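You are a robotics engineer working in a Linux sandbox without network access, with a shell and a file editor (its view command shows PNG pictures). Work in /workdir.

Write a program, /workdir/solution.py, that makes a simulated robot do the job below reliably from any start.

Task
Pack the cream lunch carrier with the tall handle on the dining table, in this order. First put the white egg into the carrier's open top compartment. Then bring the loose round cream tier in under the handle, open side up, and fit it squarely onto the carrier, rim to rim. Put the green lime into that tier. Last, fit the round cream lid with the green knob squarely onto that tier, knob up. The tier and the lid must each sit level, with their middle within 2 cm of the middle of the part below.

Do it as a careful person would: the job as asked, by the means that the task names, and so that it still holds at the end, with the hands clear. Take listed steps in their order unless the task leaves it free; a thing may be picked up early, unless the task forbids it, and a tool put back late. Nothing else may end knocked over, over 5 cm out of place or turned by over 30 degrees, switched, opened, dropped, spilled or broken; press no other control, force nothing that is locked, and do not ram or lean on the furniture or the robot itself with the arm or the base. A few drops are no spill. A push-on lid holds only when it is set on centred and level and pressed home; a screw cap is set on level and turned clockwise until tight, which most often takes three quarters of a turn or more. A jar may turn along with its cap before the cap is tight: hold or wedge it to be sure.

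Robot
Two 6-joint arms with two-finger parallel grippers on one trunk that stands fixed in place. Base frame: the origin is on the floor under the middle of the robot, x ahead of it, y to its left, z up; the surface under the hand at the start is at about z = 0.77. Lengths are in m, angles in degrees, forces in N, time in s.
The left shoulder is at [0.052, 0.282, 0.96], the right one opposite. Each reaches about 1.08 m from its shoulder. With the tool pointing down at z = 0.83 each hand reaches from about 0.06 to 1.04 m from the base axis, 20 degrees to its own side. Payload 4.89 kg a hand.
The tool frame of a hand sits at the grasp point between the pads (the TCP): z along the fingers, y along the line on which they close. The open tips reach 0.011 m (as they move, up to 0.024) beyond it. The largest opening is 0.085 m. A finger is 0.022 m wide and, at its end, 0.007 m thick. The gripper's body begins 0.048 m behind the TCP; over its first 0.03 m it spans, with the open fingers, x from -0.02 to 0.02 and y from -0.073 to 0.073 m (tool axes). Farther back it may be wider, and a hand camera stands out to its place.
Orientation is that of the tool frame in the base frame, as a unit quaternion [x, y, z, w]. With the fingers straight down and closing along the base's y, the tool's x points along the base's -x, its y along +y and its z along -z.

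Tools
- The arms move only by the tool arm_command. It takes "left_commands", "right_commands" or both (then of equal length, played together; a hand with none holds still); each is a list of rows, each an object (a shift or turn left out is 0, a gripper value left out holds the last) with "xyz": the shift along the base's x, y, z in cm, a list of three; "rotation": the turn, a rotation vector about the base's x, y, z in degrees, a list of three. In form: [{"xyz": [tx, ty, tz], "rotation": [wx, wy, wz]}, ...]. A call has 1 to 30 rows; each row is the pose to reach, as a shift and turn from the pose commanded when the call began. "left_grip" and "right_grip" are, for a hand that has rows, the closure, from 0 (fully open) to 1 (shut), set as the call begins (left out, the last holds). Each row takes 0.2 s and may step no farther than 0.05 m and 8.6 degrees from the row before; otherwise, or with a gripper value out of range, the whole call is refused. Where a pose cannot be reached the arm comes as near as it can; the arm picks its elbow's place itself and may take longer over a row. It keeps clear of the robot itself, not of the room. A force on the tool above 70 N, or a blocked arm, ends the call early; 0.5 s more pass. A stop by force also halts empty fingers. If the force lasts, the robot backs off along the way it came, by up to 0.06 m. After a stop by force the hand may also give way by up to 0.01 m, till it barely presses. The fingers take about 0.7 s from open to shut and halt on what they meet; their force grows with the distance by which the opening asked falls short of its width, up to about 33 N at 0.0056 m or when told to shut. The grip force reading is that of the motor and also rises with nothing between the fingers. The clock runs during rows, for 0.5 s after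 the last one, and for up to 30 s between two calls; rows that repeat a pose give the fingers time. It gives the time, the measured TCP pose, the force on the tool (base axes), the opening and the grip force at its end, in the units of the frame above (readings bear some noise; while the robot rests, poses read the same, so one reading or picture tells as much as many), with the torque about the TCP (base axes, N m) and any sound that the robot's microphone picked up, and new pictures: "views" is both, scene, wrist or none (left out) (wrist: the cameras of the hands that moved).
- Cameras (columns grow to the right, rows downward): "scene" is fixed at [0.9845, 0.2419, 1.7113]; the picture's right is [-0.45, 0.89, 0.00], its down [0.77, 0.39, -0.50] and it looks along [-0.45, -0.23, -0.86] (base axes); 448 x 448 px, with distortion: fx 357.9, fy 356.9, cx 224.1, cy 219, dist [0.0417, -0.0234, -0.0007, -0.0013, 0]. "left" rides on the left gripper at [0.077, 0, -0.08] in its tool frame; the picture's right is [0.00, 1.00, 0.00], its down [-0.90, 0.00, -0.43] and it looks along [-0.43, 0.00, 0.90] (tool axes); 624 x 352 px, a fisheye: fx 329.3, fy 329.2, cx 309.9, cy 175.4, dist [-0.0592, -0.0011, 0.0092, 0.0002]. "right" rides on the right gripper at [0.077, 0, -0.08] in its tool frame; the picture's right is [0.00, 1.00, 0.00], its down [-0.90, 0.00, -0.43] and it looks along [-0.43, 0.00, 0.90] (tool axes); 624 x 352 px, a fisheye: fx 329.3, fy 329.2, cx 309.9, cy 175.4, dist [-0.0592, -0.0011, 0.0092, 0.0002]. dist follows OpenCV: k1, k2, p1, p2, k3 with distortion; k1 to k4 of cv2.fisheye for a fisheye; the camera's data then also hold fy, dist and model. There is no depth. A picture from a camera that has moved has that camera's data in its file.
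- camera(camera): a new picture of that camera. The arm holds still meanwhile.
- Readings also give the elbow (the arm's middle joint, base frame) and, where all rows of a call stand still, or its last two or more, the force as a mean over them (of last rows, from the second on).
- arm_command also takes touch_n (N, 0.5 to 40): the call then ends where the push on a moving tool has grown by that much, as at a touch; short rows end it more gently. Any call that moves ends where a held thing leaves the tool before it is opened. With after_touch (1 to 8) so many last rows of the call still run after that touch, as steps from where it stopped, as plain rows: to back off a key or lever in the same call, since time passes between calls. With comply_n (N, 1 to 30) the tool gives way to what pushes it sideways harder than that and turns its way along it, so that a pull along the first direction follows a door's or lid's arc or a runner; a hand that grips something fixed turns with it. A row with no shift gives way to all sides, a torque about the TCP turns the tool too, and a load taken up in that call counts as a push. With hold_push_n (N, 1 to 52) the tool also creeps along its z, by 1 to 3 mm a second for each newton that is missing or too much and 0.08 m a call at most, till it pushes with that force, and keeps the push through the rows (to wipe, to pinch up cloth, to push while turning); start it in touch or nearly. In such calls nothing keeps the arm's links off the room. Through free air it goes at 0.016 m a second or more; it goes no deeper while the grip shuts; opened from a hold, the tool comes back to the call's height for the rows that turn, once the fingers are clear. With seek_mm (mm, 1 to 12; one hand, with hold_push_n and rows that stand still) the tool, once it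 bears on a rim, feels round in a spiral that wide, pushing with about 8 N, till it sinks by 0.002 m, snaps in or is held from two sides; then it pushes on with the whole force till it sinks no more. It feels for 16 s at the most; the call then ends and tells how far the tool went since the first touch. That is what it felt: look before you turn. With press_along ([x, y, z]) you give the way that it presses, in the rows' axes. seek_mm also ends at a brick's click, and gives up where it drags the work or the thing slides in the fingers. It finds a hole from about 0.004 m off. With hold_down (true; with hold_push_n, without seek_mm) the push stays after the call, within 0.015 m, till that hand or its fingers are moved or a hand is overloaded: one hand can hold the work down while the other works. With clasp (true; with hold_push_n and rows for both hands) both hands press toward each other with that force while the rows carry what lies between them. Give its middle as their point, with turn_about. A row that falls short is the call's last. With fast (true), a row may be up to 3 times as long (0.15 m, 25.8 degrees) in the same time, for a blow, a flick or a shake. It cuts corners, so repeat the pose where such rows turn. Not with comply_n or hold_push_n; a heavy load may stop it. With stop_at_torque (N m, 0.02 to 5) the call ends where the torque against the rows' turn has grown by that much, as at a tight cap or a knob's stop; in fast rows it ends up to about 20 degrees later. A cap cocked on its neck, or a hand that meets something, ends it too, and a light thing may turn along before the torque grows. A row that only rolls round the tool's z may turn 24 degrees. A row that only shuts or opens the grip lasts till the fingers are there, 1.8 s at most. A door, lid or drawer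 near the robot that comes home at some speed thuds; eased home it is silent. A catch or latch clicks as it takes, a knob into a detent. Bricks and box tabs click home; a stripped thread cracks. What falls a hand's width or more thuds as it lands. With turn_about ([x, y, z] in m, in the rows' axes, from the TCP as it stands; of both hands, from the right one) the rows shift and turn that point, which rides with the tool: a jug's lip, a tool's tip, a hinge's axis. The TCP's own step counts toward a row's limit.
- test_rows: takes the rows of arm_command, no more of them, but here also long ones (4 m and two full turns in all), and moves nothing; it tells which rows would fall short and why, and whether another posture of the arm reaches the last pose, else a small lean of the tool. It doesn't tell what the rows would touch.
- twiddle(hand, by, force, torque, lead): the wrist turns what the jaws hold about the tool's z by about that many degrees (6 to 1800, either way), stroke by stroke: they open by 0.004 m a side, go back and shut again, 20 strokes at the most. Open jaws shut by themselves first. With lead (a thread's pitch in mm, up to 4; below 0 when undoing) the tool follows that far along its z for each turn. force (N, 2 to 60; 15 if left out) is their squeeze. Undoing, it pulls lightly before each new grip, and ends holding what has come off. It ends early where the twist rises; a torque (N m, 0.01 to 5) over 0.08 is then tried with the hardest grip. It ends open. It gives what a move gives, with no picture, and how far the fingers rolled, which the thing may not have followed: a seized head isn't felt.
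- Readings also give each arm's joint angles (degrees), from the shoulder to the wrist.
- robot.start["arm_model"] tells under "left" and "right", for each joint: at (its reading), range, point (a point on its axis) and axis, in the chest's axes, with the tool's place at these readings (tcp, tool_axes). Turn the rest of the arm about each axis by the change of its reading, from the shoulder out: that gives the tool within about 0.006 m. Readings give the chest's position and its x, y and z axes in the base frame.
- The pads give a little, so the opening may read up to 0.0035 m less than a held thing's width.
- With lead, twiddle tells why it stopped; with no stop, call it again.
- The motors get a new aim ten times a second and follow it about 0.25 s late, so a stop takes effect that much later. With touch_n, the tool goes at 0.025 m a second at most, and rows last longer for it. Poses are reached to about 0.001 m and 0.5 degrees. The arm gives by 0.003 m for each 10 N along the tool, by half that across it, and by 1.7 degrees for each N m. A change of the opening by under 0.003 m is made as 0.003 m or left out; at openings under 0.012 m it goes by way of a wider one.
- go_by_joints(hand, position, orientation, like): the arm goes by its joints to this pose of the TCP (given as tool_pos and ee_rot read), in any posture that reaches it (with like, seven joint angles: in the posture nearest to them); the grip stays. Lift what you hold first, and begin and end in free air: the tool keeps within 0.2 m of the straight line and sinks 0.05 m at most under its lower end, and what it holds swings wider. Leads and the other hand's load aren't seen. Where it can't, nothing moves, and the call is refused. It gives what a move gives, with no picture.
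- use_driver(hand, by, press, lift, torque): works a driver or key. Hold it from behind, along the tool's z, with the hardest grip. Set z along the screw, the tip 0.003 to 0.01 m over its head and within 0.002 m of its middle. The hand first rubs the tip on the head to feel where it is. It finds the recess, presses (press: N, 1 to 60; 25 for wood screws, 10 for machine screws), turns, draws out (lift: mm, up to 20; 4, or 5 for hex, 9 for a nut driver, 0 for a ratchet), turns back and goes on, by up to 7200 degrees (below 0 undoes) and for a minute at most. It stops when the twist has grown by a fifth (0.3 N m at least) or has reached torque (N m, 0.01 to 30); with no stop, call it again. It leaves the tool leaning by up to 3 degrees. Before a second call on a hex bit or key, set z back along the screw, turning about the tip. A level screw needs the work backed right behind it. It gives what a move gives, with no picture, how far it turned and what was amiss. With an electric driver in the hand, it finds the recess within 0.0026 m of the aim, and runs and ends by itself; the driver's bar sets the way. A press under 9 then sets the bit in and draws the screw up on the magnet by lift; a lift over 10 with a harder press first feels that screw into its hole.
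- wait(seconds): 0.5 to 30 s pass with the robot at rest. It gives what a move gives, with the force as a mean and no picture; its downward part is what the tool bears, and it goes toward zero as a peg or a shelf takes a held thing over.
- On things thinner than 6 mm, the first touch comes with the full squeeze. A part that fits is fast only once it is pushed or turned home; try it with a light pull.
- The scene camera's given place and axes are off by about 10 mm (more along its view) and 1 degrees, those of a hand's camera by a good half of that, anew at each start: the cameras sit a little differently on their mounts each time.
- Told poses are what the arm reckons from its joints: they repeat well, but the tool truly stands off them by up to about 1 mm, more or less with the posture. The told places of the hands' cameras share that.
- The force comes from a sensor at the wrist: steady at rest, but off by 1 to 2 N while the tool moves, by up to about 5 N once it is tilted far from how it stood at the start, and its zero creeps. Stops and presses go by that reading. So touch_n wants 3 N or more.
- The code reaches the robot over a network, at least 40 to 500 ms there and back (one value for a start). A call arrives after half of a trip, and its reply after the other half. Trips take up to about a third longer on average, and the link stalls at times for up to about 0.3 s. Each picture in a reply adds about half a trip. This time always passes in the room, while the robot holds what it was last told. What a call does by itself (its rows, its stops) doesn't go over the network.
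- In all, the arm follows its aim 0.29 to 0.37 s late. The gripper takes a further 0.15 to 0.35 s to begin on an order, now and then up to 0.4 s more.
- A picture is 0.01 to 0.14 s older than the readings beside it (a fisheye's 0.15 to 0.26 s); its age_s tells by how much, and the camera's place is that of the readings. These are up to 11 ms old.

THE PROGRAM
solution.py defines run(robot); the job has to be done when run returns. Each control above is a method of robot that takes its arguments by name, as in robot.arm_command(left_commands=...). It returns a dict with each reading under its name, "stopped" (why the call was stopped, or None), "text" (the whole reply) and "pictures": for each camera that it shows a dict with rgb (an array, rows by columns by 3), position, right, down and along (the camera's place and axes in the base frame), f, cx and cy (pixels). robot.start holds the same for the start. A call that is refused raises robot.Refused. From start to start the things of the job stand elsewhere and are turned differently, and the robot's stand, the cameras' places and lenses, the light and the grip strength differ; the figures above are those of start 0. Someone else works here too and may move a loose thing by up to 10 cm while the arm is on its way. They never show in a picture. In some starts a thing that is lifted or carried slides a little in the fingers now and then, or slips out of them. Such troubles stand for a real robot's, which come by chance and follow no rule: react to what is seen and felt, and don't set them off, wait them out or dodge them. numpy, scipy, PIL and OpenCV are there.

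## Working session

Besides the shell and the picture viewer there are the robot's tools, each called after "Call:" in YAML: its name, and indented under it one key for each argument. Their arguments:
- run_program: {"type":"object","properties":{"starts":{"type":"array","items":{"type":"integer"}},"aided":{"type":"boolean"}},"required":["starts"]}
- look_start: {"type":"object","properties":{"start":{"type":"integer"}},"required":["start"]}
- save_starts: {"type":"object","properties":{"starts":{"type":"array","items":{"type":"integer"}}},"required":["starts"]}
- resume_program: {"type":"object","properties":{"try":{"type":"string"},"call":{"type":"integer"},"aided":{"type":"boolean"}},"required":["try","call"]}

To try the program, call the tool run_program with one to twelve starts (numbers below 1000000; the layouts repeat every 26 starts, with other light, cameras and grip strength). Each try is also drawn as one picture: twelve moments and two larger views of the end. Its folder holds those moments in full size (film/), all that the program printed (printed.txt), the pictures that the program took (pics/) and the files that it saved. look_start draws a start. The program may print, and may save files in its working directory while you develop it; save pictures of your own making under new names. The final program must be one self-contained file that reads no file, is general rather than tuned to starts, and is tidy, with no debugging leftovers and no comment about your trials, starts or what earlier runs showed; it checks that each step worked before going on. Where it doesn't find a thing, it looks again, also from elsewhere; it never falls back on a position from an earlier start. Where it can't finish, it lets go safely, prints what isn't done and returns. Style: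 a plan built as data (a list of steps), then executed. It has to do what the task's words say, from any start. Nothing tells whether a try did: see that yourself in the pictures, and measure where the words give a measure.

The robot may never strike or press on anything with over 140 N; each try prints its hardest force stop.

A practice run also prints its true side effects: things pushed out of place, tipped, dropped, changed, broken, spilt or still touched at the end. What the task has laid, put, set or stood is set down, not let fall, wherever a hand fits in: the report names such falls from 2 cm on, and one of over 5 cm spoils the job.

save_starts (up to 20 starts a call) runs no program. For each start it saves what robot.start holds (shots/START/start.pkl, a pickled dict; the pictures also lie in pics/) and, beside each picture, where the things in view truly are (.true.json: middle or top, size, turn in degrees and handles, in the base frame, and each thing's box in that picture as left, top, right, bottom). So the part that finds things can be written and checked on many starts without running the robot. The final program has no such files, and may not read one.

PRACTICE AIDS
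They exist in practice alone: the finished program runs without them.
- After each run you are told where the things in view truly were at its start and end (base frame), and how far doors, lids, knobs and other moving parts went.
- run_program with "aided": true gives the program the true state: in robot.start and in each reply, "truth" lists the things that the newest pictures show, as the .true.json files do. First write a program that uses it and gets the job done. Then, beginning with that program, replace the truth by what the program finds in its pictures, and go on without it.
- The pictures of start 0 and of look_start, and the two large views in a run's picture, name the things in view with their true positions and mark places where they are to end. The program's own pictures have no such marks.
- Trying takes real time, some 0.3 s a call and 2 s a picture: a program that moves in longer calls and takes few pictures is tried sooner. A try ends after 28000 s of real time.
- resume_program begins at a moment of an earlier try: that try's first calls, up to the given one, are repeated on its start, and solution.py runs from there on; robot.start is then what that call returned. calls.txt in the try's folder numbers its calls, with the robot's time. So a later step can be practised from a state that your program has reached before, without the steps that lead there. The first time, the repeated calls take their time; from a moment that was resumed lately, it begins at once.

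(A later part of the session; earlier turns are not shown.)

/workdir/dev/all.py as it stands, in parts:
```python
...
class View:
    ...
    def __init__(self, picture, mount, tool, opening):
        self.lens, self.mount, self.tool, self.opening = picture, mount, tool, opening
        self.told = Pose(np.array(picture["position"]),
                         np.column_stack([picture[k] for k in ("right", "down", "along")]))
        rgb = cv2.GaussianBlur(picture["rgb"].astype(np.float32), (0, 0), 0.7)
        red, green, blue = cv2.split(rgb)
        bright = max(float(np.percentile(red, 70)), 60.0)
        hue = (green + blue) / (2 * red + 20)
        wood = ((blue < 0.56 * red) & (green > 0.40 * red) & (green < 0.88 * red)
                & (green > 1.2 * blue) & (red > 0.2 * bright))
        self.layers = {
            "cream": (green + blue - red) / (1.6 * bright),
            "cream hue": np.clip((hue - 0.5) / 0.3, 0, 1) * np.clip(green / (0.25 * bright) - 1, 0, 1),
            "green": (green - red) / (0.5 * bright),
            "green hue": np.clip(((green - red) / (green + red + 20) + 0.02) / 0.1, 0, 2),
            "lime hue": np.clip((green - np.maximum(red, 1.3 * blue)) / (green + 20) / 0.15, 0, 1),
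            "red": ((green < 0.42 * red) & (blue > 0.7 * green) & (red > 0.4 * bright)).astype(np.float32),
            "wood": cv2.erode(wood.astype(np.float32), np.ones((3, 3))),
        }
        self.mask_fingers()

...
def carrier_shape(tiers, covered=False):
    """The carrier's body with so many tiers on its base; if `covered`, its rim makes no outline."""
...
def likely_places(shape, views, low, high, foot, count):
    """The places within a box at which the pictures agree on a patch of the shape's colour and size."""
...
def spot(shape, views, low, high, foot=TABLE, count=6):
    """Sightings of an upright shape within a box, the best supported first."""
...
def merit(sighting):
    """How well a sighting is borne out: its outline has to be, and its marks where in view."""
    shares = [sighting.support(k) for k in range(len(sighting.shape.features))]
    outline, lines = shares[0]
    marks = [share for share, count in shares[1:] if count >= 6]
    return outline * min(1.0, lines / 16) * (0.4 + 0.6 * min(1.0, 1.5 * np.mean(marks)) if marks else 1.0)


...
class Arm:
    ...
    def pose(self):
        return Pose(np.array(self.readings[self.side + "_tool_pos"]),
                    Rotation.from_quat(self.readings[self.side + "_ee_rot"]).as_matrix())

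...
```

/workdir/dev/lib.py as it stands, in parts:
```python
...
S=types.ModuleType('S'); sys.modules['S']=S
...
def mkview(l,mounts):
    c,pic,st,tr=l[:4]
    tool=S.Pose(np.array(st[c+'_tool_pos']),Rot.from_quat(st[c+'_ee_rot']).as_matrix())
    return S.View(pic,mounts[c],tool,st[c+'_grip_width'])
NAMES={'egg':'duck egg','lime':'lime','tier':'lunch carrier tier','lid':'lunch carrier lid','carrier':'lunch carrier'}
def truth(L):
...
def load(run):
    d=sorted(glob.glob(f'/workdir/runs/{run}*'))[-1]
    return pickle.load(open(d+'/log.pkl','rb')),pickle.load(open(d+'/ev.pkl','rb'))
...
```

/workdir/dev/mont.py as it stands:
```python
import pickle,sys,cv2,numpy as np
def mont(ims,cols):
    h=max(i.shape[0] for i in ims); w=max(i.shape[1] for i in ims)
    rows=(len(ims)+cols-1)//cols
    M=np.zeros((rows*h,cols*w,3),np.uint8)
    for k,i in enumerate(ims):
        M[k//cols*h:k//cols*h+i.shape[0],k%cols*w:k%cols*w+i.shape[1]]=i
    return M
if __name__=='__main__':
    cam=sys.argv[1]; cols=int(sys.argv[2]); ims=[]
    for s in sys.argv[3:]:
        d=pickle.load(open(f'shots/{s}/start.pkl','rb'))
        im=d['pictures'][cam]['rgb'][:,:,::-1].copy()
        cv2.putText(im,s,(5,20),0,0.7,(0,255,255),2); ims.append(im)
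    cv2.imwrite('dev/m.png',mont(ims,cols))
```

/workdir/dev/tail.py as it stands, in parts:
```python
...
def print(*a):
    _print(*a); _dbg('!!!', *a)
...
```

```bash
cd /workdir/dev; cat > t9.py <<'E'
from lib import *
ims=[]
for run in ('008_start1','008_start5'):
    L,E=load(run); T=truth(L); mounts={c:np.zeros(6) for c in('left','right')}
    V=[mkview(l,mounts) for l in L[:8]]
    for sh in (S.carrier_shape(1),S.TIER,S.LID,S.EGG,S.LIME):
        c=np.array(T[NAMES[sh.name]]['centre'][:2])
        print(sh.name,[((p[:2]-c)*1000).round().tolist() for p in S.likely_places(sh,V,(0.25,-0.55),(1.08,0.6),0.77,6)])
        print('     ',[(round(float(S.merit(s)),2),((s.pose.at[:2]-c)*1000).round().tolist()) for s in S.spot(sh,V,(0.25,-0.55),(1.08,0.6))[:4]])
    if not ims: ims=[v.lens['rgb'][:,:,::-1] for v in V]+[(np.repeat(V[i].layers['cream hue'][...,None],3,2)*255).astype(np.uint8) for i in (0,3,4,7)]
cv2.imwrite('m.png',mont(ims,3))
E
python3 t9.py
```

```text
carrier [[394.0, 892.0], [-290.0, 520.0], [466.0, 764.0], [94.0, 380.0], [34.0, 764.0], [434.0, 764.0]]
      [(0.14, [-295.0, 521.0]), (0.13, [127.0, 392.0]), (0.13, [472.0, 767.0]), (0.13, [473.0, 767.0])]
tier [[110.0, 387.0], [-286.0, 515.0], [-10.0, -1.0], [38.0, 791.0], [-174.0, 867.0], [114.0, 795.0]]
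      [(0.25, [-292.0, 516.0]), (0.24, [-3.0, -3.0]), (0.16, [-178.0, 899.0]), (0.13, [66.0, 820.0])]
lid [[121.0, 386.0], [-287.0, 518.0], [-7.0, 2.0], [-147.0, 914.0], [-175.0, 882.0], [49.0, 806.0]]
      [(0.45, [120.0, 386.0]), (0.16, [-2.0, -4.0]), (0.13, [-181.0, 895.0]), (0.12, [60.0, 821.0])]
egg [[15.0, 147.0], [-225.0, 171.0], [-133.0, 843.0], [-465.0, 271.0], [-17.0, 763.0], [403.0, 331.0]]
      [(0.57, [16.0, 145.0]), (0.42, [-230.0, 172.0]), (0.4, [-9.0, 771.0]), (0.32, [-126.0, 842.0])]
lime [[-217.0, 197.0]]
      [(0.61, [-215.0, 195.0])]
carrier [[-274.0, 632.0], [94.0, 412.0], [34.0, 768.0], [-558.0, -416.0], [430.0, 756.0], [-190.0, 856.0]]
      [(0.15, [-281.0, 640.0]), (0.13, [475.0, 758.0]), (0.13, [124.0, 423.0]), (0.1, [-184.0, 892.0])]
tier [[389.0, -213.0], [317.0, 167.0], [5.0, -9.0], [101.0, 235.0], [265.0, -625.0], [401.0, 179.0]]
      [(0.32, [-1.0, 3.0]), (0.25, [272.0, -629.0]), (0.13, [93.0, 255.0]), (0.12, [332.0, 190.0])]
lid [[-7.0, 5.0], [-131.0, -411.0], [-395.0, 213.0], [-83.0, 393.0], [-303.0, 465.0], [341.0, -103.0]]
      [(0.58, [-3.0, 2.0]), (0.16, [-130.0, -414.0]), (0.13, [-74.0, 407.0]), (0.12, [-310.0, 469.0])]
egg [[-108.0, 284.0], [-108.0, 132.0], [412.0, 364.0], [-504.0, -368.0], [-120.0, 868.0], [28.0, 764.0]]
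      [(0.55, [-108.0, 285.0]), (0.48, [-491.0, -376.0]), (0.47, [-107.0, 133.0]), (0.35, [422.0, 365.0])]
lime [[1.0, 7.0]]
      [(0.52, [-1.0, 5.0])]
```

View /workdir/dev/m.png

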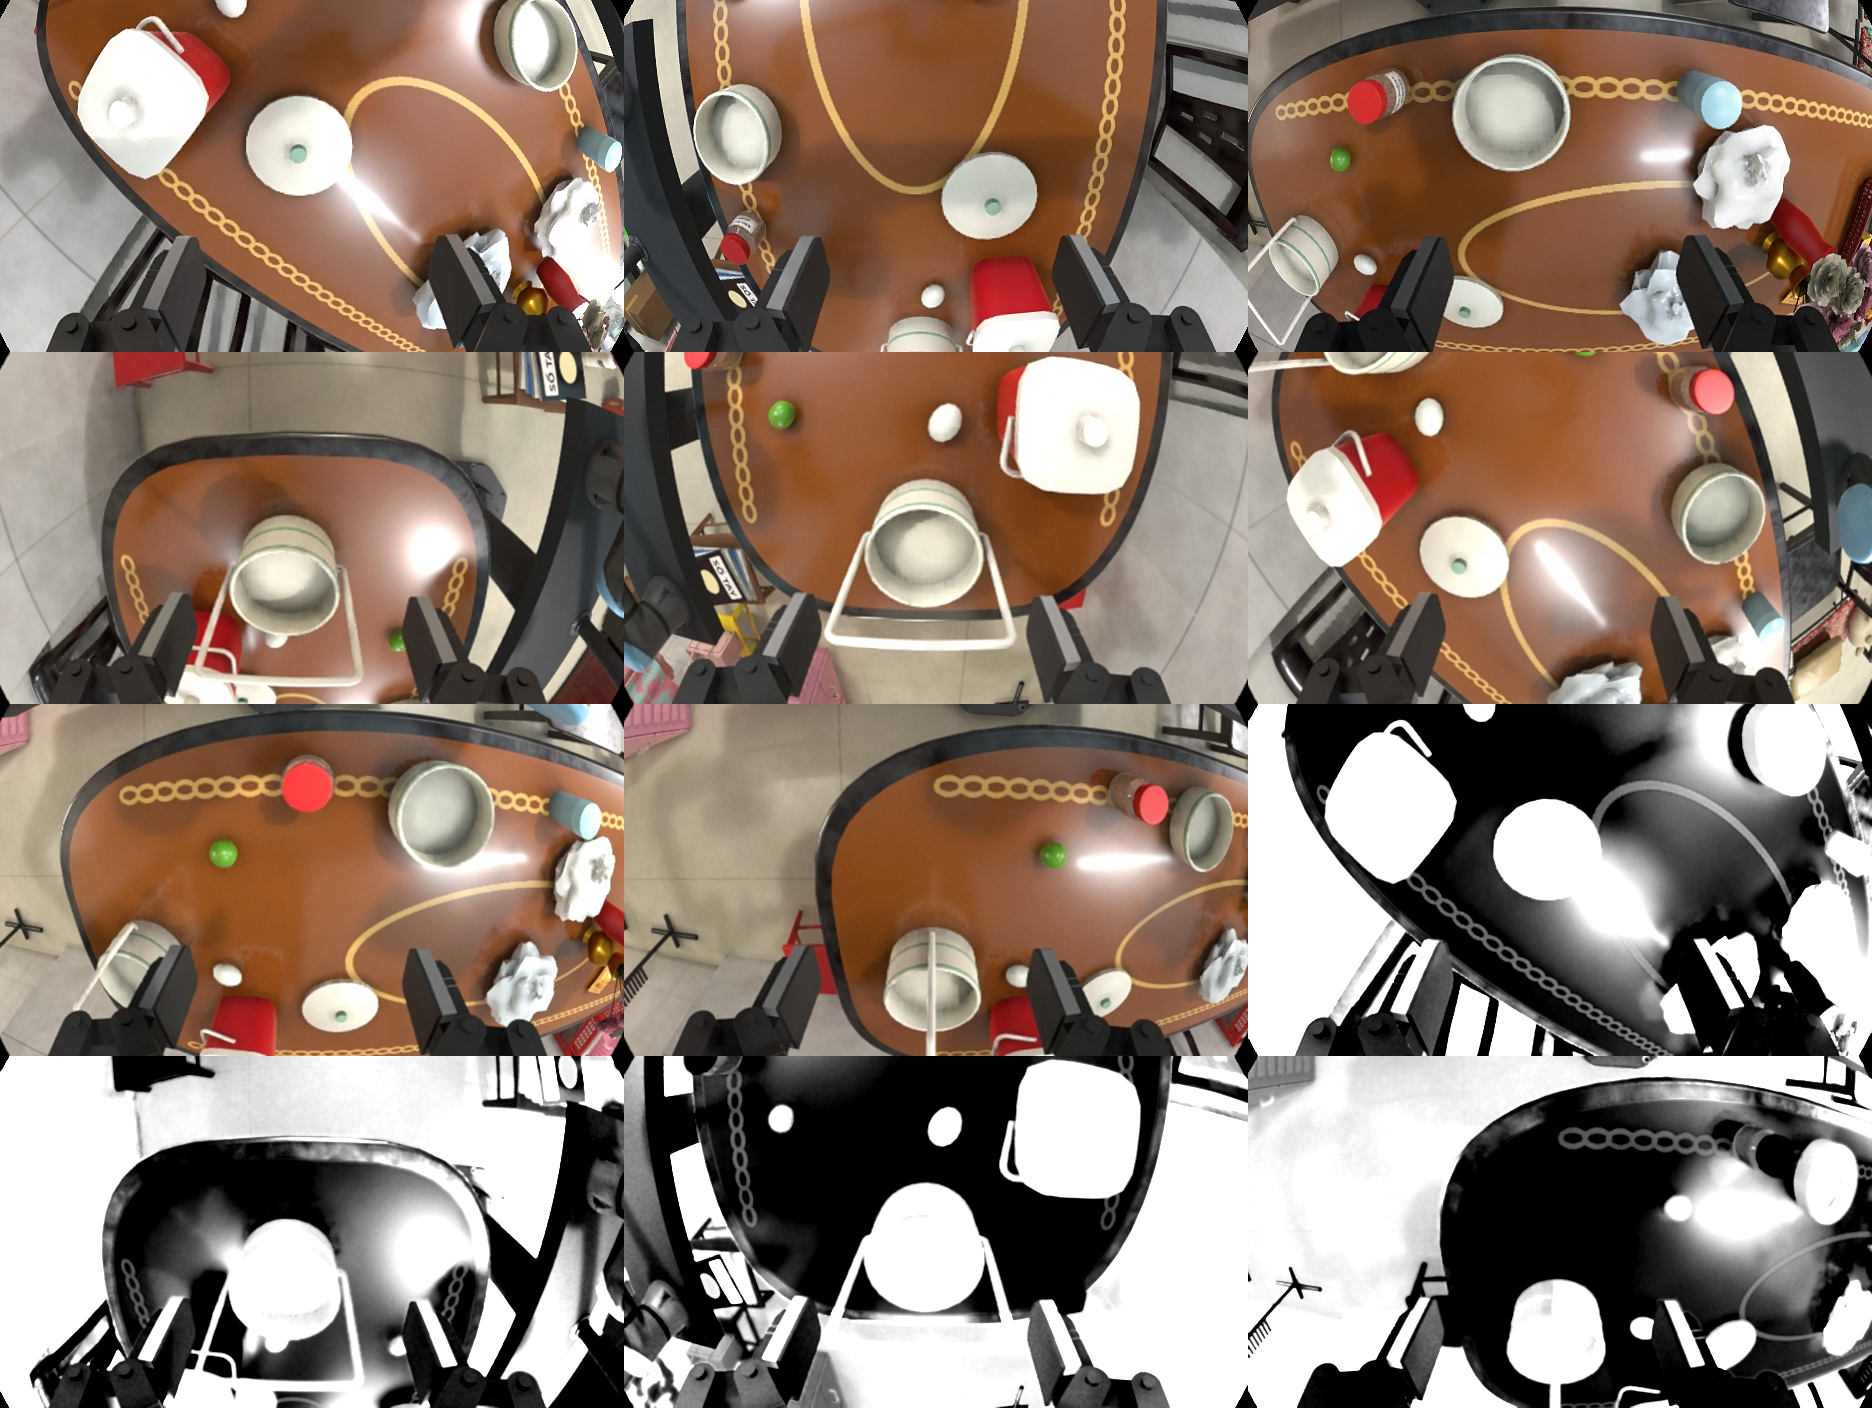

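```bash
cd /workdir/dev && wc -l parts/*.py && cat parts/a_base.py parts/b_hand.py parts/c_see.py
```

```text
  111 parts/a_base.py
   28 parts/b_hand.py
  345 parts/c_see.py
   79 parts/d_world.py
  173 parts/e_arm.py
   61 parts/f_grip.py
   49 parts/g_plan.py
  402 parts/h_job.py
 1248 total
"""Pack the lunch carrier: egg, tier, lime, lid.

The things are found by fitting their shapes to the hand cameras' pictures.  Grasps and
ways are checked against a model of the arm and a map of what stands on the table.  All
that goes into the carrier is brought in from the side, under the handle.
"""
from contextlib import suppress
from copy import copy
from dataclasses import dataclass, field, replace
from itertools import islice, product

import cv2
import numpy as np
from scipy import ndimage
from scipy.spatial.transform import Rotation

# Sizes in metres.  Heights within a thing count from its foot.
TABLE = 0.77
TIER_RADIUS, TIER_BORE, TIER_HEIGHT, TIER_FLOOR, TIER_FOOT = 0.078, 0.072, 0.059, 0.010, 0.005
TIER_PITCH = TIER_HEIGHT - TIER_FOOT
POST_OFFSET, BAR_HEIGHT, ROD_RADIUS = 0.0915, 0.2625, 0.0045
LID_RADIUS, LID_PLUG, KNOB_RADIUS, KNOB_FOOT, KNOB_TOP = 0.079, 0.006, 0.0112, 0.032, 0.045
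EGG_HALF = np.array([0.0288, 0.0214, 0.0193])
LIME_HALF = np.array([0.0211, 0.0211, 0.0186])
FULL_OPENING = 0.085
UP = np.array([0.0, 0.0, 1.0])
DOWNWARD = np.diag([-1.0, 1.0, -1.0])


class Setback(Exception):
    """A move or a check didn't come out as meant."""


# ------------------------------------------------------------------ geometry

def unit(v):
    return v / np.maximum(np.linalg.norm(v, axis=-1, keepdims=True), 1e-12)


def turn(rotvec):
    return Rotation.from_rotvec(rotvec).as_matrix()


def heading(degrees):
    angle = np.radians(degrees)
    return np.stack([np.cos(angle), np.sin(angle), np.zeros_like(angle)], axis=-1)


def bearing(v):
    return np.degrees(np.arctan2(v[..., 1], v[..., 0]))


def apart(a, b):
    """The distance as seen from above."""
    return np.linalg.norm((a - b)[..., :2], axis=-1)


def wrap(degrees):
    return (degrees + 180.0) % 360.0 - 180.0


@dataclass
class Pose:
    """A place and axes (as columns)."""
    at: np.ndarray
    axes: np.ndarray = field(default_factory=lambda: np.eye(3))

    def __call__(self, points):
        return points @ self.axes.T + self.at

    def __matmul__(self, other):
        return Pose(self(other.at), self.axes @ other.axes)

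    def inverse(self):
        return Pose(-self.at @ self.axes, self.axes.T)

    def nudged(self, change):
        return Pose(self.at + change[:3], turn(change[3:]) @ self.axes)

    @property
    def yaw(self):
        return bearing(self.axes[:, 0])

    @property
    def tilt(self):
        return np.degrees(np.arccos(np.clip(self.axes[2, 2], -1.0, 1.0)))


def upright(at, yaw=0.0):
    return Pose(np.array(at, float), turn(np.radians(yaw) * UP))


def tool_axes(angles):
    """From yaw, tilt and lean.  All 0 is straight down; a tilt swings the fingers toward the yaw."""
    return Rotation.from_euler("ZYX", np.multiply(angles, (1, -1, 1)), degrees=True).as_matrix() @ DOWNWARD


def ring(radius, height, count=48):
    a = np.arange(count) * 2 * np.pi / count
    return np.column_stack([radius * np.cos(a), radius * np.sin(a), np.full(count, height)])


def lathe(profile, count=48):
    return np.vstack([ring(radius, height, count) for radius, height in profile])


def ovoid(half):
    a = np.radians(np.arange(-85, 86, 10))
    return lathe(zip(np.cos(a), np.sin(a)), 32) * half + half[2] * UP


# ------------------------------------------------------------------ the hand's shape

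def finger_reach(opening):
    """How far the finger tips stand out beyond the TCP."""
    return -0.0332 + np.sqrt(0.0575 ** 2 - (opening / 2 - 0.0055) ** 2)


def hand_balls(opening):
    """Balls (x, y, z, radius; tool axes) that fill the hand: first the pads, then the rest."""
    tip, side = finger_reach(opening), opening / 2
    knuckle = np.array([side + 0.025, tip - 0.051])
    crank = np.array([0.055 + 0.08 * opening, tip - 0.099])
    pads, links = [], []
    for s, x in product((-1, 1), (-1, 1)):
        pads += [(0.007 * x, s * (side + 0.0035), tip - back, 0.004) for back in (0.004, 0.013, 0.022)]
        links += [(0.006 * x, s * (side + 0.006), tip - 0.034, 0.007),
                  (0.011 * x, s * (side + 0.007), tip - 0.047, 0.008),
                  (0.008 * x, s * (side * 0.6 + 0.010), tip - 0.066, 0.012)]
        links += [(0.006 * x, s * y, z, 0.008) for y, z in np.linspace(knuckle, crank, 4)]
    body = [(0, y, z, 0.021) for y in (-0.024, 0, 0.024) for z in (-0.070, -0.088)]
    body += [(0, 0, z, 0.041) for z in (-0.120, -0.145, -0.170, -0.195)]
    camera = [(0.083, 0, -0.092, 0.025), (0.052, 0, -0.108, 0.012)]
    return np.array(pads + links + body + camera)


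PAD_BALLS = 12


# ------------------------------------------------------------------ pictures and shapes

class View:
    """One picture.  `mount` is the error of the camera's told place, shared by its pictures."""

    def __init__(self, picture, mount, tool, opening):
        self.lens, self.mount, self.tool, self.opening = picture, mount, tool, opening
        self.told = Pose(np.array(picture["position"]),
                         np.column_stack([picture[k] for k in ("right", "down", "along")]))
        rgb = cv2.GaussianBlur(picture["rgb"].astype(np.float32), (0, 0), 0.7)
        red, green, blue = cv2.split(rgb)
        bright = max(float(np.percentile(red, 70)), 60.0)
        hue = (green + blue) / (2 * red + 20)
        wood = ((blue < 0.56 * red) & (green > 0.40 * red) & (green < 0.88 * red)
                & (green > 1.2 * blue) & (red > 0.2 * bright))
        self.layers = {
            "cream": (green + blue - red) / (1.6 * bright),
            "cream hue": np.clip((hue - 0.5) / 0.3, 0, 1) * np.clip(green / (0.25 * bright) - 1, 0, 1),
            "green": (green - red) / (0.5 * bright),
            "green hue": np.clip(((green - red) / (green + red + 20) + 0.02) / 0.1, 0, 2),
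            "lime hue": np.clip((green - np.maximum(red, 1.3 * blue)) / (green + 20) / 0.15, 0, 1),
            "red": ((green < 0.42 * red) & (blue > 0.7 * green) & (red > 0.4 * bright)).astype(np.float32),
            "wood": cv2.erode(wood.astype(np.float32), np.ones((3, 3))),
        }
        self.mask_fingers()

    def mask_fingers(self):
        """Mark the part of the picture that the hand's own fingers leave open."""
        mask = self.layers["open"] = np.ones(self.lens["rgb"].shape[:2], np.float32)
        balls = hand_balls(self.opening)
        balls = balls[balls[:, 2] > -0.065]
        places = self.tool(balls[:, :3])
        radii = (balls[:, 3] + 0.002) * self.lens["f"] / np.linalg.norm(places - self.eye, axis=1)
        for (u, v), radius in zip(self.project(places), radii):
            cv2.circle(mask, (int(u), int(v)), int(radius), 0.0, -1)

    def without(self, cloud):
        """The same picture less the part that a convex thing hides."""
        view = copy(self)
        hull = cv2.convexHull(self.project(cloud).astype(np.int32))
        view.layers = {**self.layers, "open": cv2.fillConvexPoly(self.layers["open"].copy(), hull, 0.0)}
        return view

    def frame(self, mount=None):
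        mount = self.mount if mount is None else mount
        return self.told @ Pose(mount[:3], turn(mount[3:]))

    @property
    def eye(self):
        return self.frame().at

    def project(self, points, mount=None):
        local = self.frame(mount).inverse()(points)
        side = np.hypot(local[..., 0], local[..., 1]) + 1e-9
        angle = np.minimum(np.arctan2(side, local[..., 2]), 1.4)
        k, a2 = self.lens["dist"], angle * angle
        scale = angle * (1 + a2 * (k[0] + a2 * (k[1] + a2 * (k[2] + a2 * k[3])))) / side
        return (local[..., :2] * scale[..., None] * (self.lens["f"], self.lens["fy"])
                + (self.lens["cx"], self.lens["cy"]))

    def sample(self, layer, pixels):
        """A layer's values at a table of pixels; 0 outside the picture."""
        return cv2.remap(self.layers[layer], pixels.astype(np.float32), None, cv2.INTER_LINEAR)

    def shows(self, pixels, border=4):
        rows, columns = self.layers["open"].shape
        inside = np.all((pixels > border) & (pixels < (columns - border, rows - border)), axis=-1)
        return inside & (self.sample("open", pixels[None])[0] > 0.5)


@dataclass
class Outline:
    """The silhouette of a convex part, brighter in `layer` than what lies around it."""
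    cloud: np.ndarray
    layer: str
    hue: str
    count: int = 48
    heights: tuple = (-1.0, 1.0)

    def lines(self, eye):
        ray = unit(self.cloud.mean(0) - eye)
        across = unit(np.cross(ray, (0.31, 0.53, 0.05)))
        rays = self.cloud - eye
        flat = rays @ np.column_stack([across, np.cross(ray, across)]) / (rays @ ray)[:, None]
        order = cv2.convexHull(flat.astype(np.float32) * 100, returnPoints=False)[:, 0]
        order = np.append(order, order[0])
        way = np.append(0, np.cumsum(np.linalg.norm(np.diff(unit(rays[order]), axis=0), axis=1)))
        stops = (np.arange(self.count) + 0.5) / self.count * way[-1]
        points, ahead, behind = (
            np.column_stack([np.interp((stops + shift) % way[-1], way, c) for c in self.cloud[order].T])
            for shift in (0.0, way[-1] / 100, -way[-1] / 100))
        keep = (points[:, 2] > self.heights[0]) & (points[:, 2] < self.heights[1])
        return points[keep], unit(ahead - behind)[keep]

    def evidence(self, profile, scale, rough):
        """The step from inside to outside along each profile."""
        step = profile(self.hue if rough else self.layer, -1.25) - profile(self.hue if rough else self.layer, 1.25)
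        return step if rough else step * np.clip(profile(self.hue, -2.0) * 2, 0, 1)


@dataclass
class Stripe:
    """A narrow band; one that runs `round_wall` shows only on the side of the camera."""
    points: np.ndarray
    along: np.ndarray
    half_width: float
    layer: str
    round_wall: bool = False

    def lines(self, eye):
        keep = np.ones(len(self.points), bool)
        if self.round_wall:
            keep = np.sum(unit(eye - self.points) * unit(self.points * (1, 1, 0)), axis=1) > 0.1
        return self.points[keep], self.along[keep]

    def evidence(self, profile, scale, rough):
        """How far the band stands out from both of its sides along each profile."""
        half = self.half_width * scale
        left = profile(self.layer, -0.5 * half) - profile(self.layer, -half - 1.5)
        right = profile(self.layer, 0.5 * half) - profile(self.layer, half + 1.5)
        return np.sqrt(np.maximum(left, 0) * np.maximum(right, 0))


def green_band(height):
    points = ring(0.0778, height)
    return Stripe(points, np.cross(UP, unit(points * (1, 1, 0))), 0.0022, "green", round_wall=True)


def handle_rods():
    heights, spans = np.linspace(0.09, 0.245, 12), np.linspace(-0.075, 0.075, 12)
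    posts = [(s * POST_OFFSET, 0, z) for s in (-1, 1) for z in heights]
    bar = [(x, 0, BAR_HEIGHT) for x in spans]
    return Stripe(np.array(posts + bar), np.array([UP] * len(posts) + [heading(0)] * len(bar)),
                  ROD_RADIUS, "cream")


@dataclass
class Shape:
    """How a thing looks: its features, the first being its main outline."""
    name: str
    features: list
    radius: float
    height: float
    yaws: tuple = (0.0,)


TIER_WALL, TIER_TOP = 0.0774, [(0.0785, 0.056), (0.0770, 0.0603)]
TIER_CLOUD = lathe([(TIER_WALL, TIER_FOOT)] + TIER_TOP)
LID_CLOUD = lathe([(0.0783, LID_PLUG), (0.0783, 0.0177), (0.046, KNOB_FOOT)])
KNOB = Outline(lathe([(KNOB_RADIUS, KNOB_FOOT), (KNOB_RADIUS, KNOB_TOP)], 24), "green hue", "green hue", 16)

EGG = Shape("egg", [Outline(ovoid(EGG_HALF), "cream", "cream hue", 32)], 0.024, 0.039, (0.0, 60.0, 120.0))
LIME = Shape("lime", [Outline(ovoid(LIME_HALF), "green", "lime hue", 32)], 0.021, 0.038)
TIER = Shape("tier", [Outline(TIER_CLOUD, "cream", "cream hue"), green_band(TIER_PITCH)], TIER_RADIUS, TIER_HEIGHT)
LID = Shape("lid", [Outline(LID_CLOUD, "cream", "cream hue"), KNOB], LID_RADIUS, KNOB_FOOT)
HANDLE = Shape("handle", [handle_rods()], POST_OFFSET, BAR_HEIGHT)


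def carrier_shape(tiers, covered=False):
    """The carrier's body with so many tiers on its base; if `covered`, its rim makes no outline."""
    foot = tiers * TIER_PITCH - TIER_FOOT
    outline = Outline(np.vstack([ring(TIER_WALL, 0.0), lathe(TIER_TOP) + foot * UP]), "cream", "cream hue",
                      heights=(-1.0, foot + TIER_PITCH if covered else 1.0))
    bands = [green_band(foot + (1 - k) * TIER_PITCH) for k in range(tiers + 1)]
    return Shape("carrier", [outline] + bands, TIER_RADIUS, foot + TIER_HEIGHT)


def stacked(shape, covered=False):
    """A tier or lid on the carrier: its lower edge makes no outline."""
    outline = replace(shape.features[0], heights=(0.012, TIER_PITCH if covered else 1.0))
    return replace(shape, features=[outline] + shape.features[1:])


# ------------------------------------------------------------------ fitting shapes to pictures

STANDING = np.array([0.05, 0.05, 1e-5, 1e-5, 1e-5, 1e-5])
TURNED = np.array([0.05, 0.05, 1e-5, 1e-5, 1e-5, 1.0])
ANYHOW = np.array([0.02, 0.02, 0.02, 0.2, 0.2, 1e-5])


@dataclass
class Edges:
    """Points of a shape, and where in one picture they were seen."""
    view: View
    points: np.ndarray
    seen: np.ndarray
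    normals: np.ndarray
    weights: np.ndarray
    features: np.ndarray

    def misses(self, pose, mount=None):
        return np.sum((self.view.project(pose(self.points), mount) - self.seen) * self.normals, axis=1)


def find_edges(shape, pose, view, reach):
    """Search across each of the shape's lines, `reach` metres to either side."""
    eye = pose.inverse()(view.eye)
    found = []
    for index, feature in enumerate(shape.features):
        points, along = feature.lines(eye)
        if not len(points):
            continue
        pixels = view.project(pose(points))
        keep = view.shows(pixels)
        if not keep.any():
            continue
        points, along, pixels = points[keep], along[keep], pixels[keep]
        normals = unit(view.project(pose(points + 1e-4 * along)) - pixels) @ np.array([[0, 1], [-1, 0]])
        if isinstance(feature, Outline):
            inward = view.project(pose(points + 0.01 * (feature.cloud.mean(0) - points))) - pixels
            normals *= -np.sign(np.sum(normals * inward, axis=1))[:, None]
        scale = view.lens["f"] / np.linalg.norm(points - eye, axis=1)[:, None]
        offsets = np.linspace(-1, 1, 33) * np.maximum(reach * scale, 2.0)

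        def profile(layer, shift):
            return view.sample(layer, pixels[:, None] + (offsets + shift)[..., None] * normals[:, None])

        evidence = feature.evidence(profile, scale, rough=reach > 0.004)
        best = np.argmax(evidence * (1 - 0.4 * np.linspace(-1, 1, 33) ** 2), axis=1)
        rows = np.arange(len(best))
        peak = evidence[rows, best]
        crest = np.maximum(evidence - 0.6 * peak[:, None], 0) * (np.abs(np.arange(33) - best[:, None]) <= 10)
        crest *= np.abs(offsets - offsets[rows, best][:, None]) < np.maximum(2.0, 0.002 * scale)
        offset = np.sum(crest * offsets, axis=1) / np.maximum(crest.sum(axis=1), 1e-9)
        weights = np.clip((peak - 0.04) / 0.08, 0, 1) * (best > 0) * (best < 32)
        found.append((points, pixels + offset[:, None] * normals, normals, weights, np.full(len(best), index)))
    return Edges(view, *map(np.concatenate, zip(*found))) if found else None


@dataclass(eq=False)
class Sighting:
    """A shape's pose as some pictures give it; `slack` is how far it may be from `guess`."""
    shape: Shape
    pose: Pose
    views: list
    slack: np.ndarray
    guess: Pose = None
    edges: list = None

    def measure(self, reach):
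        self.guess = self.guess or self.pose
        self.edges = [e for e in (find_edges(self.shape, self.pose, v, reach) for v in self.views) if e]

    def fit(self, widest=0.016):
        for reach in (r for r in (0.03, 0.016, 0.008, 0.005, 0.0035, 0.002) if r <= widest):
            self.measure(reach)
            adjust([self], reach)
        return self

    def support(self, feature=None):
        """The share of the lines in view at which an edge lies, and their number."""
        hits = [np.zeros(0)]
        for e in self.edges:
            tolerance = np.maximum(1.3, 0.0012 * e.view.lens["f"] / np.linalg.norm(e.view.eye - self.pose.at))
            hit = e.weights * (np.abs(e.misses(self.pose)) < tolerance)
            hits.append(hit if feature is None else hit[e.features == feature])
        hits = np.concatenate(hits)
        return hits.sum() / (len(hits) + 2), len(hits)


MOUNT_SLACK = np.array([0.005] * 3 + [0.01] * 3)


def adjust(sightings, reach, mounts=()):
    """Robust least squares on the sightings' poses and, if given, the cameras' mounts."""
    steps = np.eye(6) * 1e-5
    size = 6 * (len(sightings) + len(mounts))
    for _ in range(3):
        normal, pull = np.zeros((size, size)), np.zeros(size)

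        def hold(first, strayed, slack):
            columns = np.arange(first, first + 6)
            normal[columns, columns] += slack ** -2.0
            pull[columns] -= strayed * slack ** -2.0

        for k, mount in enumerate(mounts):
            hold(6 * k, mount, MOUNT_SLACK)
        for k, s in enumerate(sightings, len(mounts)):
            twist = Rotation.from_matrix(s.pose.axes @ s.guess.axes.T).as_rotvec()
            hold(6 * k, np.append(s.pose.at - s.guess.at, twist), s.slack)
            nudged = [s.pose.nudged(step) for step in steps]
            for e in s.edges:
                misses = e.misses(s.pose)
                slopes, columns = [e.misses(pose) for pose in nudged], list(range(6 * k, 6 * k + 6))
                for m, mount in enumerate(mounts):
                    if mount is e.view.mount:
                        slopes += [e.misses(s.pose, mount + step) for step in steps]
                        columns += range(6 * m, 6 * m + 6)
                slopes = (np.array(slopes) - misses) / 1e-5
                spread = max(0.6, 0.3 * reach * e.view.lens["f"] / np.linalg.norm(e.view.eye - s.pose.at))
                weights = e.weights / (spread ** 2 + misses ** 2)
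                normal[np.ix_(columns, columns)] += (slopes * weights) @ slopes.T
                pull[columns] -= slopes @ (weights * misses)
        changes = np.linalg.solve(normal, pull).reshape(-1, 6)
        for mount, change in zip(mounts, changes):
            mount += change
        for s, change in zip(sightings, changes[len(mounts):]):
            s.pose = s.pose.nudged(change)


def likely_places(shape, views, low, high, foot, count):
    """The places within a box at which the pictures agree on a patch of the shape's colour and size."""
    cell = 0.004
    rim = shape.radius + 0.02
    xs, ys = (np.arange(a - rim, b + rim, cell) for a, b in zip(low, high))
    plane = np.stack(np.broadcast_arrays(xs[:, None], ys, foot + shape.height / 2), axis=-1)
    colour, cover = 0.0, 0.0
    for view in views:
        pixels = view.project(plane)
        shown = view.sample("open", pixels)
        colour = colour + shown * view.sample(shape.features[0].hue, pixels)
        cover = cover + shown
    colour = (colour / np.maximum(cover, 0.5)).astype(np.float32)
    cover = np.minimum(cover, 1).astype(np.float32)
    span = np.arange(-round(rim / cell), round(rim / cell) + 1) * cell
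    distance = np.hypot(span[:, None], span)

    def mean(zone):
        zone = zone.astype(np.float32) / zone.sum()
        return cv2.filter2D(colour, -1, zone) / np.maximum(cv2.filter2D(cover, -1, zone), 0.5)

    score = mean(distance < shape.radius) - 0.7 * mean((distance > shape.radius + 0.004) & (distance < rim))
    peaks = np.argwhere((score == ndimage.maximum_filter(score, 11)) & (score > 0.2))
    peaks = sorted(peaks, key=lambda p: -score[tuple(p)])[:count]
    return [np.array([xs[i], ys[j], foot]) for i, j in peaks]


def spot(shape, views, low, high, foot=TABLE, count=6):
    """Sightings of an upright shape within a box, the best supported first."""
    sightings = []
    for at in likely_places(shape, views, low, high, foot, count):
        slack = TURNED if len(shape.yaws) > 1 else STANDING
        tries = [Sighting(shape, upright(at, yaw), views, slack).fit(0.4 * shape.radius) for yaw in shape.yaws]
        sightings.append(max(tries, key=merit))
    return sorted(sightings, key=merit, reverse=True)


def merit(sighting):
    """How well a sighting is borne out: its outline has to be, and its marks where in view."""
    shares = [sighting.support(k) for k in range(len(sighting.shape.features))]
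    outline, lines = shares[0]
    marks = [share for share, count in shares[1:] if count >= 6]
    return outline * min(1.0, lines / 16) * (0.4 + 0.6 * min(1.0, 1.5 * np.mean(marks)) if marks else 1.0)
```

```bash
cd /workdir/dev && cat parts/d_world.py parts/e_arm.py
```

```text
# ------------------------------------------------------------------ what stands on the table

CELL = 0.008
GRID_X, GRID_Y = np.arange(0.2, 1.15, CELL), np.arange(-0.65, 0.75, CELL)
LEVELS = np.arange(0, 0.23, CELL)


def cells_of(points):
    """The map's indices under these points."""
    return tuple(np.clip(np.rint((points[..., k] - grid[0]) / CELL).astype(int), 0, len(grid) - 1)
                 for k, grid in enumerate((GRID_X, GRID_Y)))


def carve(views, sightings):
    """The table's area, and the heights of all on it but the sighted things.

    Space is empty where wood shows through it.  What is left counts if it reaches down to the table,
    overhangs something that does, or is a red cap, as a see-through jar shows nothing else.
    """
    space = np.stack(np.broadcast_arrays(GRID_X[:, None], GRID_Y, TABLE + LEVELS[:, None, None]), axis=-1)
    pixels = [v.project(space).reshape(-1, len(GRID_Y), 2) for v in views]

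    def votes(layer):
        return np.sum([v.sample(layer, p) > 0.9 for v, p in zip(views, pixels)], axis=0).reshape(space.shape[:3])

    solid = votes("wood") == 0
    patches, count = ndimage.label(ndimage.binary_opening(~solid[0], iterations=2))
    if not count:
        raise Setback("the table isn't seen")
    bare = patches == 1 + np.argmax(np.bincount(patches.ravel())[1:])
    border = cv2.convexHull(np.argwhere(bare)[:, ::-1].astype(np.int32))
    area = ndimage.binary_erosion(cv2.fillConvexPoly(np.zeros(bare.shape, np.uint8), border, 1), iterations=2)
    solid &= area
    for s in sightings:
        solid &= apart(space[0], s.pose.at) > 1.2 * s.shape.radius + 0.015

    tops = (LEVELS + CELL)[:, None, None]
    standing = ndimage.grey_opening(np.cumprod(solid, axis=0).sum(axis=0) * CELL, 2)
    counted = solid & ((tops <= ndimage.grey_dilation(standing, 7)) | (votes("red") >= 2))
    return area, ndimage.grey_opening(ndimage.grey_closing((counted * tops).max(axis=0), 3), 3)


class Scene:
    """What the arms have to keep off: the table, the map of what is on it, and the job's things."""

    def __init__(self):
        self.things = {}
        self.handle_yaw = 0.0
        self.area = None
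        self.set_map(np.zeros((len(GRID_X), len(GRID_Y))))

    def set_map(self, heights):
        heights[0] = LEVELS[-1]  # the robot's stand
        levels = np.arange(0, LEVELS[-1] + 0.1, CELL)
        self.distances = (ndimage.distance_transform_edt(levels >= heights[..., None]) - 0.5) * CELL

    @property
    def handle(self):
        """The carrier's frame: x along the bar, y away from the side that things come in by."""
        return upright(self.things["carrier"].pose.at, self.handle_yaw)

    def clearance(self, balls, skip=None):
        """The least gap to any of each set of balls."""
        points = balls[..., :3]
        cells = (points - (GRID_X[0], GRID_Y[0], TABLE)) / CELL
        gaps = [ndimage.map_coordinates(self.distances, np.moveaxis(cells, -1, 0), order=1, mode="nearest")]
        for name, thing in self.things.items():
            if name != skip:
                beside = apart(points, thing.pose.at) - thing.shape.radius
                above = points[..., 2] - thing.pose.at[2] - thing.shape.height
                gaps.append(np.hypot(np.maximum(beside, 0), np.maximum(above, 0)))
        if "carrier" in self.things:
            x, y, z = np.moveaxis(self.handle.inverse()(points), -1, 0)
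            x, z = np.abs(x) - POST_OFFSET, z - BAR_HEIGHT
            gaps.append(np.hypot(np.hypot(np.maximum(x, 0), np.maximum(z, 0)) + np.minimum(np.maximum(x, z), 0), y)
                        - ROD_RADIUS)
        return np.min(np.min(gaps, axis=0) - balls[..., 3], axis=-1)


# ------------------------------------------------------------------ the arms

UPPER_ARM, FOREARM, WRIST_ASIDE, WRIST_LINK, TOOL_LENGTH, LINK_RADIUS = 0.425, 0.392, 0.134, 0.1, 0.242, 0.052
CAMERA_AT, CAMERA_PITCH = np.array([0.077, 0.0, -0.08]), 25.5
CRUISE = 1.16


def rows_through(corners, step):
    """Stances (place, yaw, tilt, lean) along straight lines, `step` metres and 7 degrees apart at most."""
    rows = []
    for a, b in zip(corners, corners[1:]):
        count = np.ceil(max(np.linalg.norm(b[:3] - a[:3]) / step, np.linalg.norm(b[3:] - a[3:]) / 7.0, 1))
        rows.append(np.linspace(a, b, int(count) + 1)[1:])
    return np.vstack(rows)


class Arm:
    """One arm: its model, its readings and its moves.  `load` is the held thing's pose in the tool frame."""

    def __init__(self, robot, readings, side):
        self.robot, self.readings, self.side = robot, readings, side
        self.base = np.add(readings["chest position"], readings["arm_model"][side]["point"][0])
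        self.inward = 1.0 if side == "right" else -1.0
        self.mount = np.zeros(6)
        self.held = self.load = None

    @property
    def pose(self):
        return Pose(np.array(self.readings[self.side + "_tool_pos"]),
                    Rotation.from_quat(self.readings[self.side + "_ee_rot"]).as_matrix())

    @property
    def opening(self):
        return self.readings[self.side + "_grip_width"]

    @property
    def squeeze(self):
        return self.readings[self.side + "_grasp_force"]

    def facing(self, wrist):
        """The first joint's angle."""
        aside = np.arcsin(WRIST_ASIDE / np.maximum(apart(wrist, self.base), WRIST_ASIDE))
        return bearing(wrist - self.base) - self.inward * np.degrees(aside)

    def stance(self, pose):
        """A tool pose as place, yaw, tilt and lean, with the yaw that the wrist can roll to."""
        yaw, tilt, lean = Rotation.from_matrix(pose.axes @ DOWNWARD).as_euler("ZYX", degrees=True)
        facing = self.facing(pose.at - TOOL_LENGTH * pose.axes[:, 2])
        return np.append(pose.at, (facing + wrap(yaw - facing), -tilt, lean))

    def body(self, stances, opening):
        """For each stance: the leeway to the joints' limits, and the balls that hand, load and arm fill."""
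        at, axes = stances[:, :3], tool_axes(stances[:, 3:])
        along = axes[:, :, 2]
        wrist = at - TOOL_LENGTH * along
        left = heading(self.facing(wrist) + 90)
        link = unit(np.cross(along, left))
        inner = wrist - WRIST_LINK * link
        outer = inner - self.inward * WRIST_ASIDE * left
        span = np.linalg.norm(outer - self.base, axis=1, keepdims=True)
        ray = (outer - self.base) / span
        run = (span ** 2 + UPPER_ARM ** 2 - FOREARM ** 2) / (2 * span)
        elbow = self.base + run * ray + np.sqrt(np.maximum(UPPER_ARM ** 2 - run ** 2, 0)) * np.cross(ray, left)
        bend = np.degrees(np.arccos(np.abs(np.sum(along * left, axis=1))))
        roll = np.degrees(np.arccos(np.clip(np.sum(-axes[:, :, 0] * link, axis=1), -1, 1)))
        leeway = np.min([span[:, 0] - 0.18, UPPER_ARM + FOREARM - 0.003 - span[:, 0], apart(wrist, self.base) - 0.24,
                         0.002 * (bend - 15), 0.002 * (172 - roll)], axis=0)

        local = hand_balls(opening)
        if self.held:
            local = np.vstack([local, self.load_balls()])
        lines = [(elbow, outer, 10), (outer, inner, 4), (inner, wrist, 4), (wrist, wrist + 0.03 * along, 2)]
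        points = [np.einsum("nij,kj->nki", axes, local[:, :3]) + at[:, None]]
        points += [np.linspace(a - 0.02 * unit(b - a), b + 0.02 * unit(b - a), n, axis=1) for a, b, n in lines]
        points = np.concatenate(points, axis=1)
        radii = np.append(local[:, 3], np.full(points.shape[1] - len(local), LINK_RADIUS))
        return leeway, np.dstack([points, np.broadcast_to(radii, points.shape[:2])])

    def load_balls(self):
        radius = self.held.height / 2
        middles = self.load(ring(self.held.radius - 0.85 * radius, radius, 12))
        return np.column_stack([middles, np.full(len(middles), radius)])

    def command(self, rows, **options):
        try:
            reply = self.robot.arm_command(**{self.side + "_commands": rows}, **options)
        except self.robot.Refused as refusal:
            raise Setback(f"a move was refused ({refusal})")
        self.readings.update(reply)
        return reply["stopped"]

    def follow(self, stances, touch=None):
        """Go through the stances; tells whether a touch of `touch` newtons ended the move."""
        options = {"touch_n": touch} if touch else {}
        stances = np.vstack([stances, stances[-1]])
        for part in np.array_split(stances, np.ceil(len(stances) / 24)):
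            now = self.pose
            turns = Rotation.from_matrix(tool_axes(part[:, 3:]) @ now.axes.T).as_rotvec(degrees=True)
            stopped = self.command([{"xyz": (100 * (at - now.at)).tolist(), "rotation": rotation.tolist()}
                                    for at, rotation in zip(part[:, :3], turns)], **options)
            if stopped and touch and "as much as was asked" in stopped:
                return True
            if stopped:
                raise Setback(f"the {self.side} arm {stopped}")
        if np.linalg.norm(self.pose.at - stances[-1, :3]) > 0.008:
            raise Setback(f"the {self.side} arm fell short")
        return False

    def slide(self, *poses, touch=None, step=0.02):
        """Go straight from pose to pose."""
        return self.follow(rows_through([self.stance(p) for p in (self.pose, *poses)], step), touch)

    def set_opening(self, opening):
        self.command([{"xyz": [0, 0, 0]}] * 2, **{self.side + "_grip": 1 - opening / FULL_OPENING})

    def look(self):
        picture = self.robot.camera(camera=self.side)["pictures"][self.side]
        return View(picture, self.mount, self.pose, self.opening)


def looking_at(target, side, elevation, distance):
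    """The tool pose whose camera sees the target from that bearing and that angle above it."""
    axes = tool_axes((side + 180, 90 - elevation - CAMERA_PITCH, 0))
    rise = np.radians(elevation)
    return Pose(target + distance * (np.cos(rise) * heading(side) + np.sin(rise) * UP) - axes @ CAMERA_AT, axes)


def shifted(pose, shift):
    return Pose(pose.at + shift, pose.axes)


# ------------------------------------------------------------------ ways

def gaps(scene, arm, stances, opening, skip=None):
    """How far each stance is from a collision or a joint's limit."""
    leeway, balls = arm.body(np.array(stances), opening)
    return np.minimum(leeway, scene.clearance(balls, skip))


def detours(scene, start, goal, offset):
    """Lists of corners: none, or arcs round the carrier's near side for a point at `offset` from the TCP."""
    yield []
    if "carrier" in scene.things:
        middle = scene.handle.at - offset
        first, last = (bearing(stance[:3] - middle) % 360 for stance in (start, goal))
        sides = [a for a in range(120, 241, 30) if min(first, last) < a < max(first, last)]
        for radius, passed in product((0.15, 0.18, 0.21, 0.25, 0.30), range(len(sides))):
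            yield [middle + radius * heading(a) for a in sides[passed:]][::1 if first < last else -1]


def find_way(scene, arm, goal):
    """Up, across and down to the goal.  An empty hand goes above the things; a load is kept low."""
    start, end = arm.stance(arm.pose), arm.stance(goal)
    offset = goal.axes @ arm.load.at if arm.held else np.zeros(3)
    lowest = max(start[2], end[2]) if arm.held or apart(start, end) < 0.12 else TABLE + 0.28
    levels = [max(lowest, end[2]), *np.arange(lowest, max(lowest, CRUISE) + 0.09, 0.04)]
    ways = []
    for level, corners in product(levels, detours(scene, start, end, offset)):
        places = np.array([(x, y, level) for x, y, *_ in (start, *corners, end)])
        run = np.append(0, np.cumsum(apart(places[1:], places[:-1]) + 1e-6))
        across = np.hstack([places, start[3:] + np.outer(run / run[-1], end[3:] - start[3:])])
        climb = abs(level - start[2]) + abs(level - end[2])
        ways.append((run[-1] + (2.5 if arm.held else 0.5) * climb, across))
    leaving, arriving = gaps(scene, arm, [start, end], arm.opening)
    step = 0.03 if arm.held else 0.04
    for _, across in sorted(ways, key=lambda way: way[0]):
        legs = [rows_through(corners, step) for corners in ([start, across[0]], across, [across[-1], end])]
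        rise, level, fall = (gaps(scene, arm, leg, arm.opening).min() for leg in legs)
        if level > 0.018 and rise > min(0.01, leaving - 0.005) and fall > np.clip(arriving - 0.003, 0.0, 0.01):
            return np.vstack([legs[0], across[0], legs[1], across[-1], legs[2]])
    raise Setback(f"no clear way for the {arm.side} arm")
```

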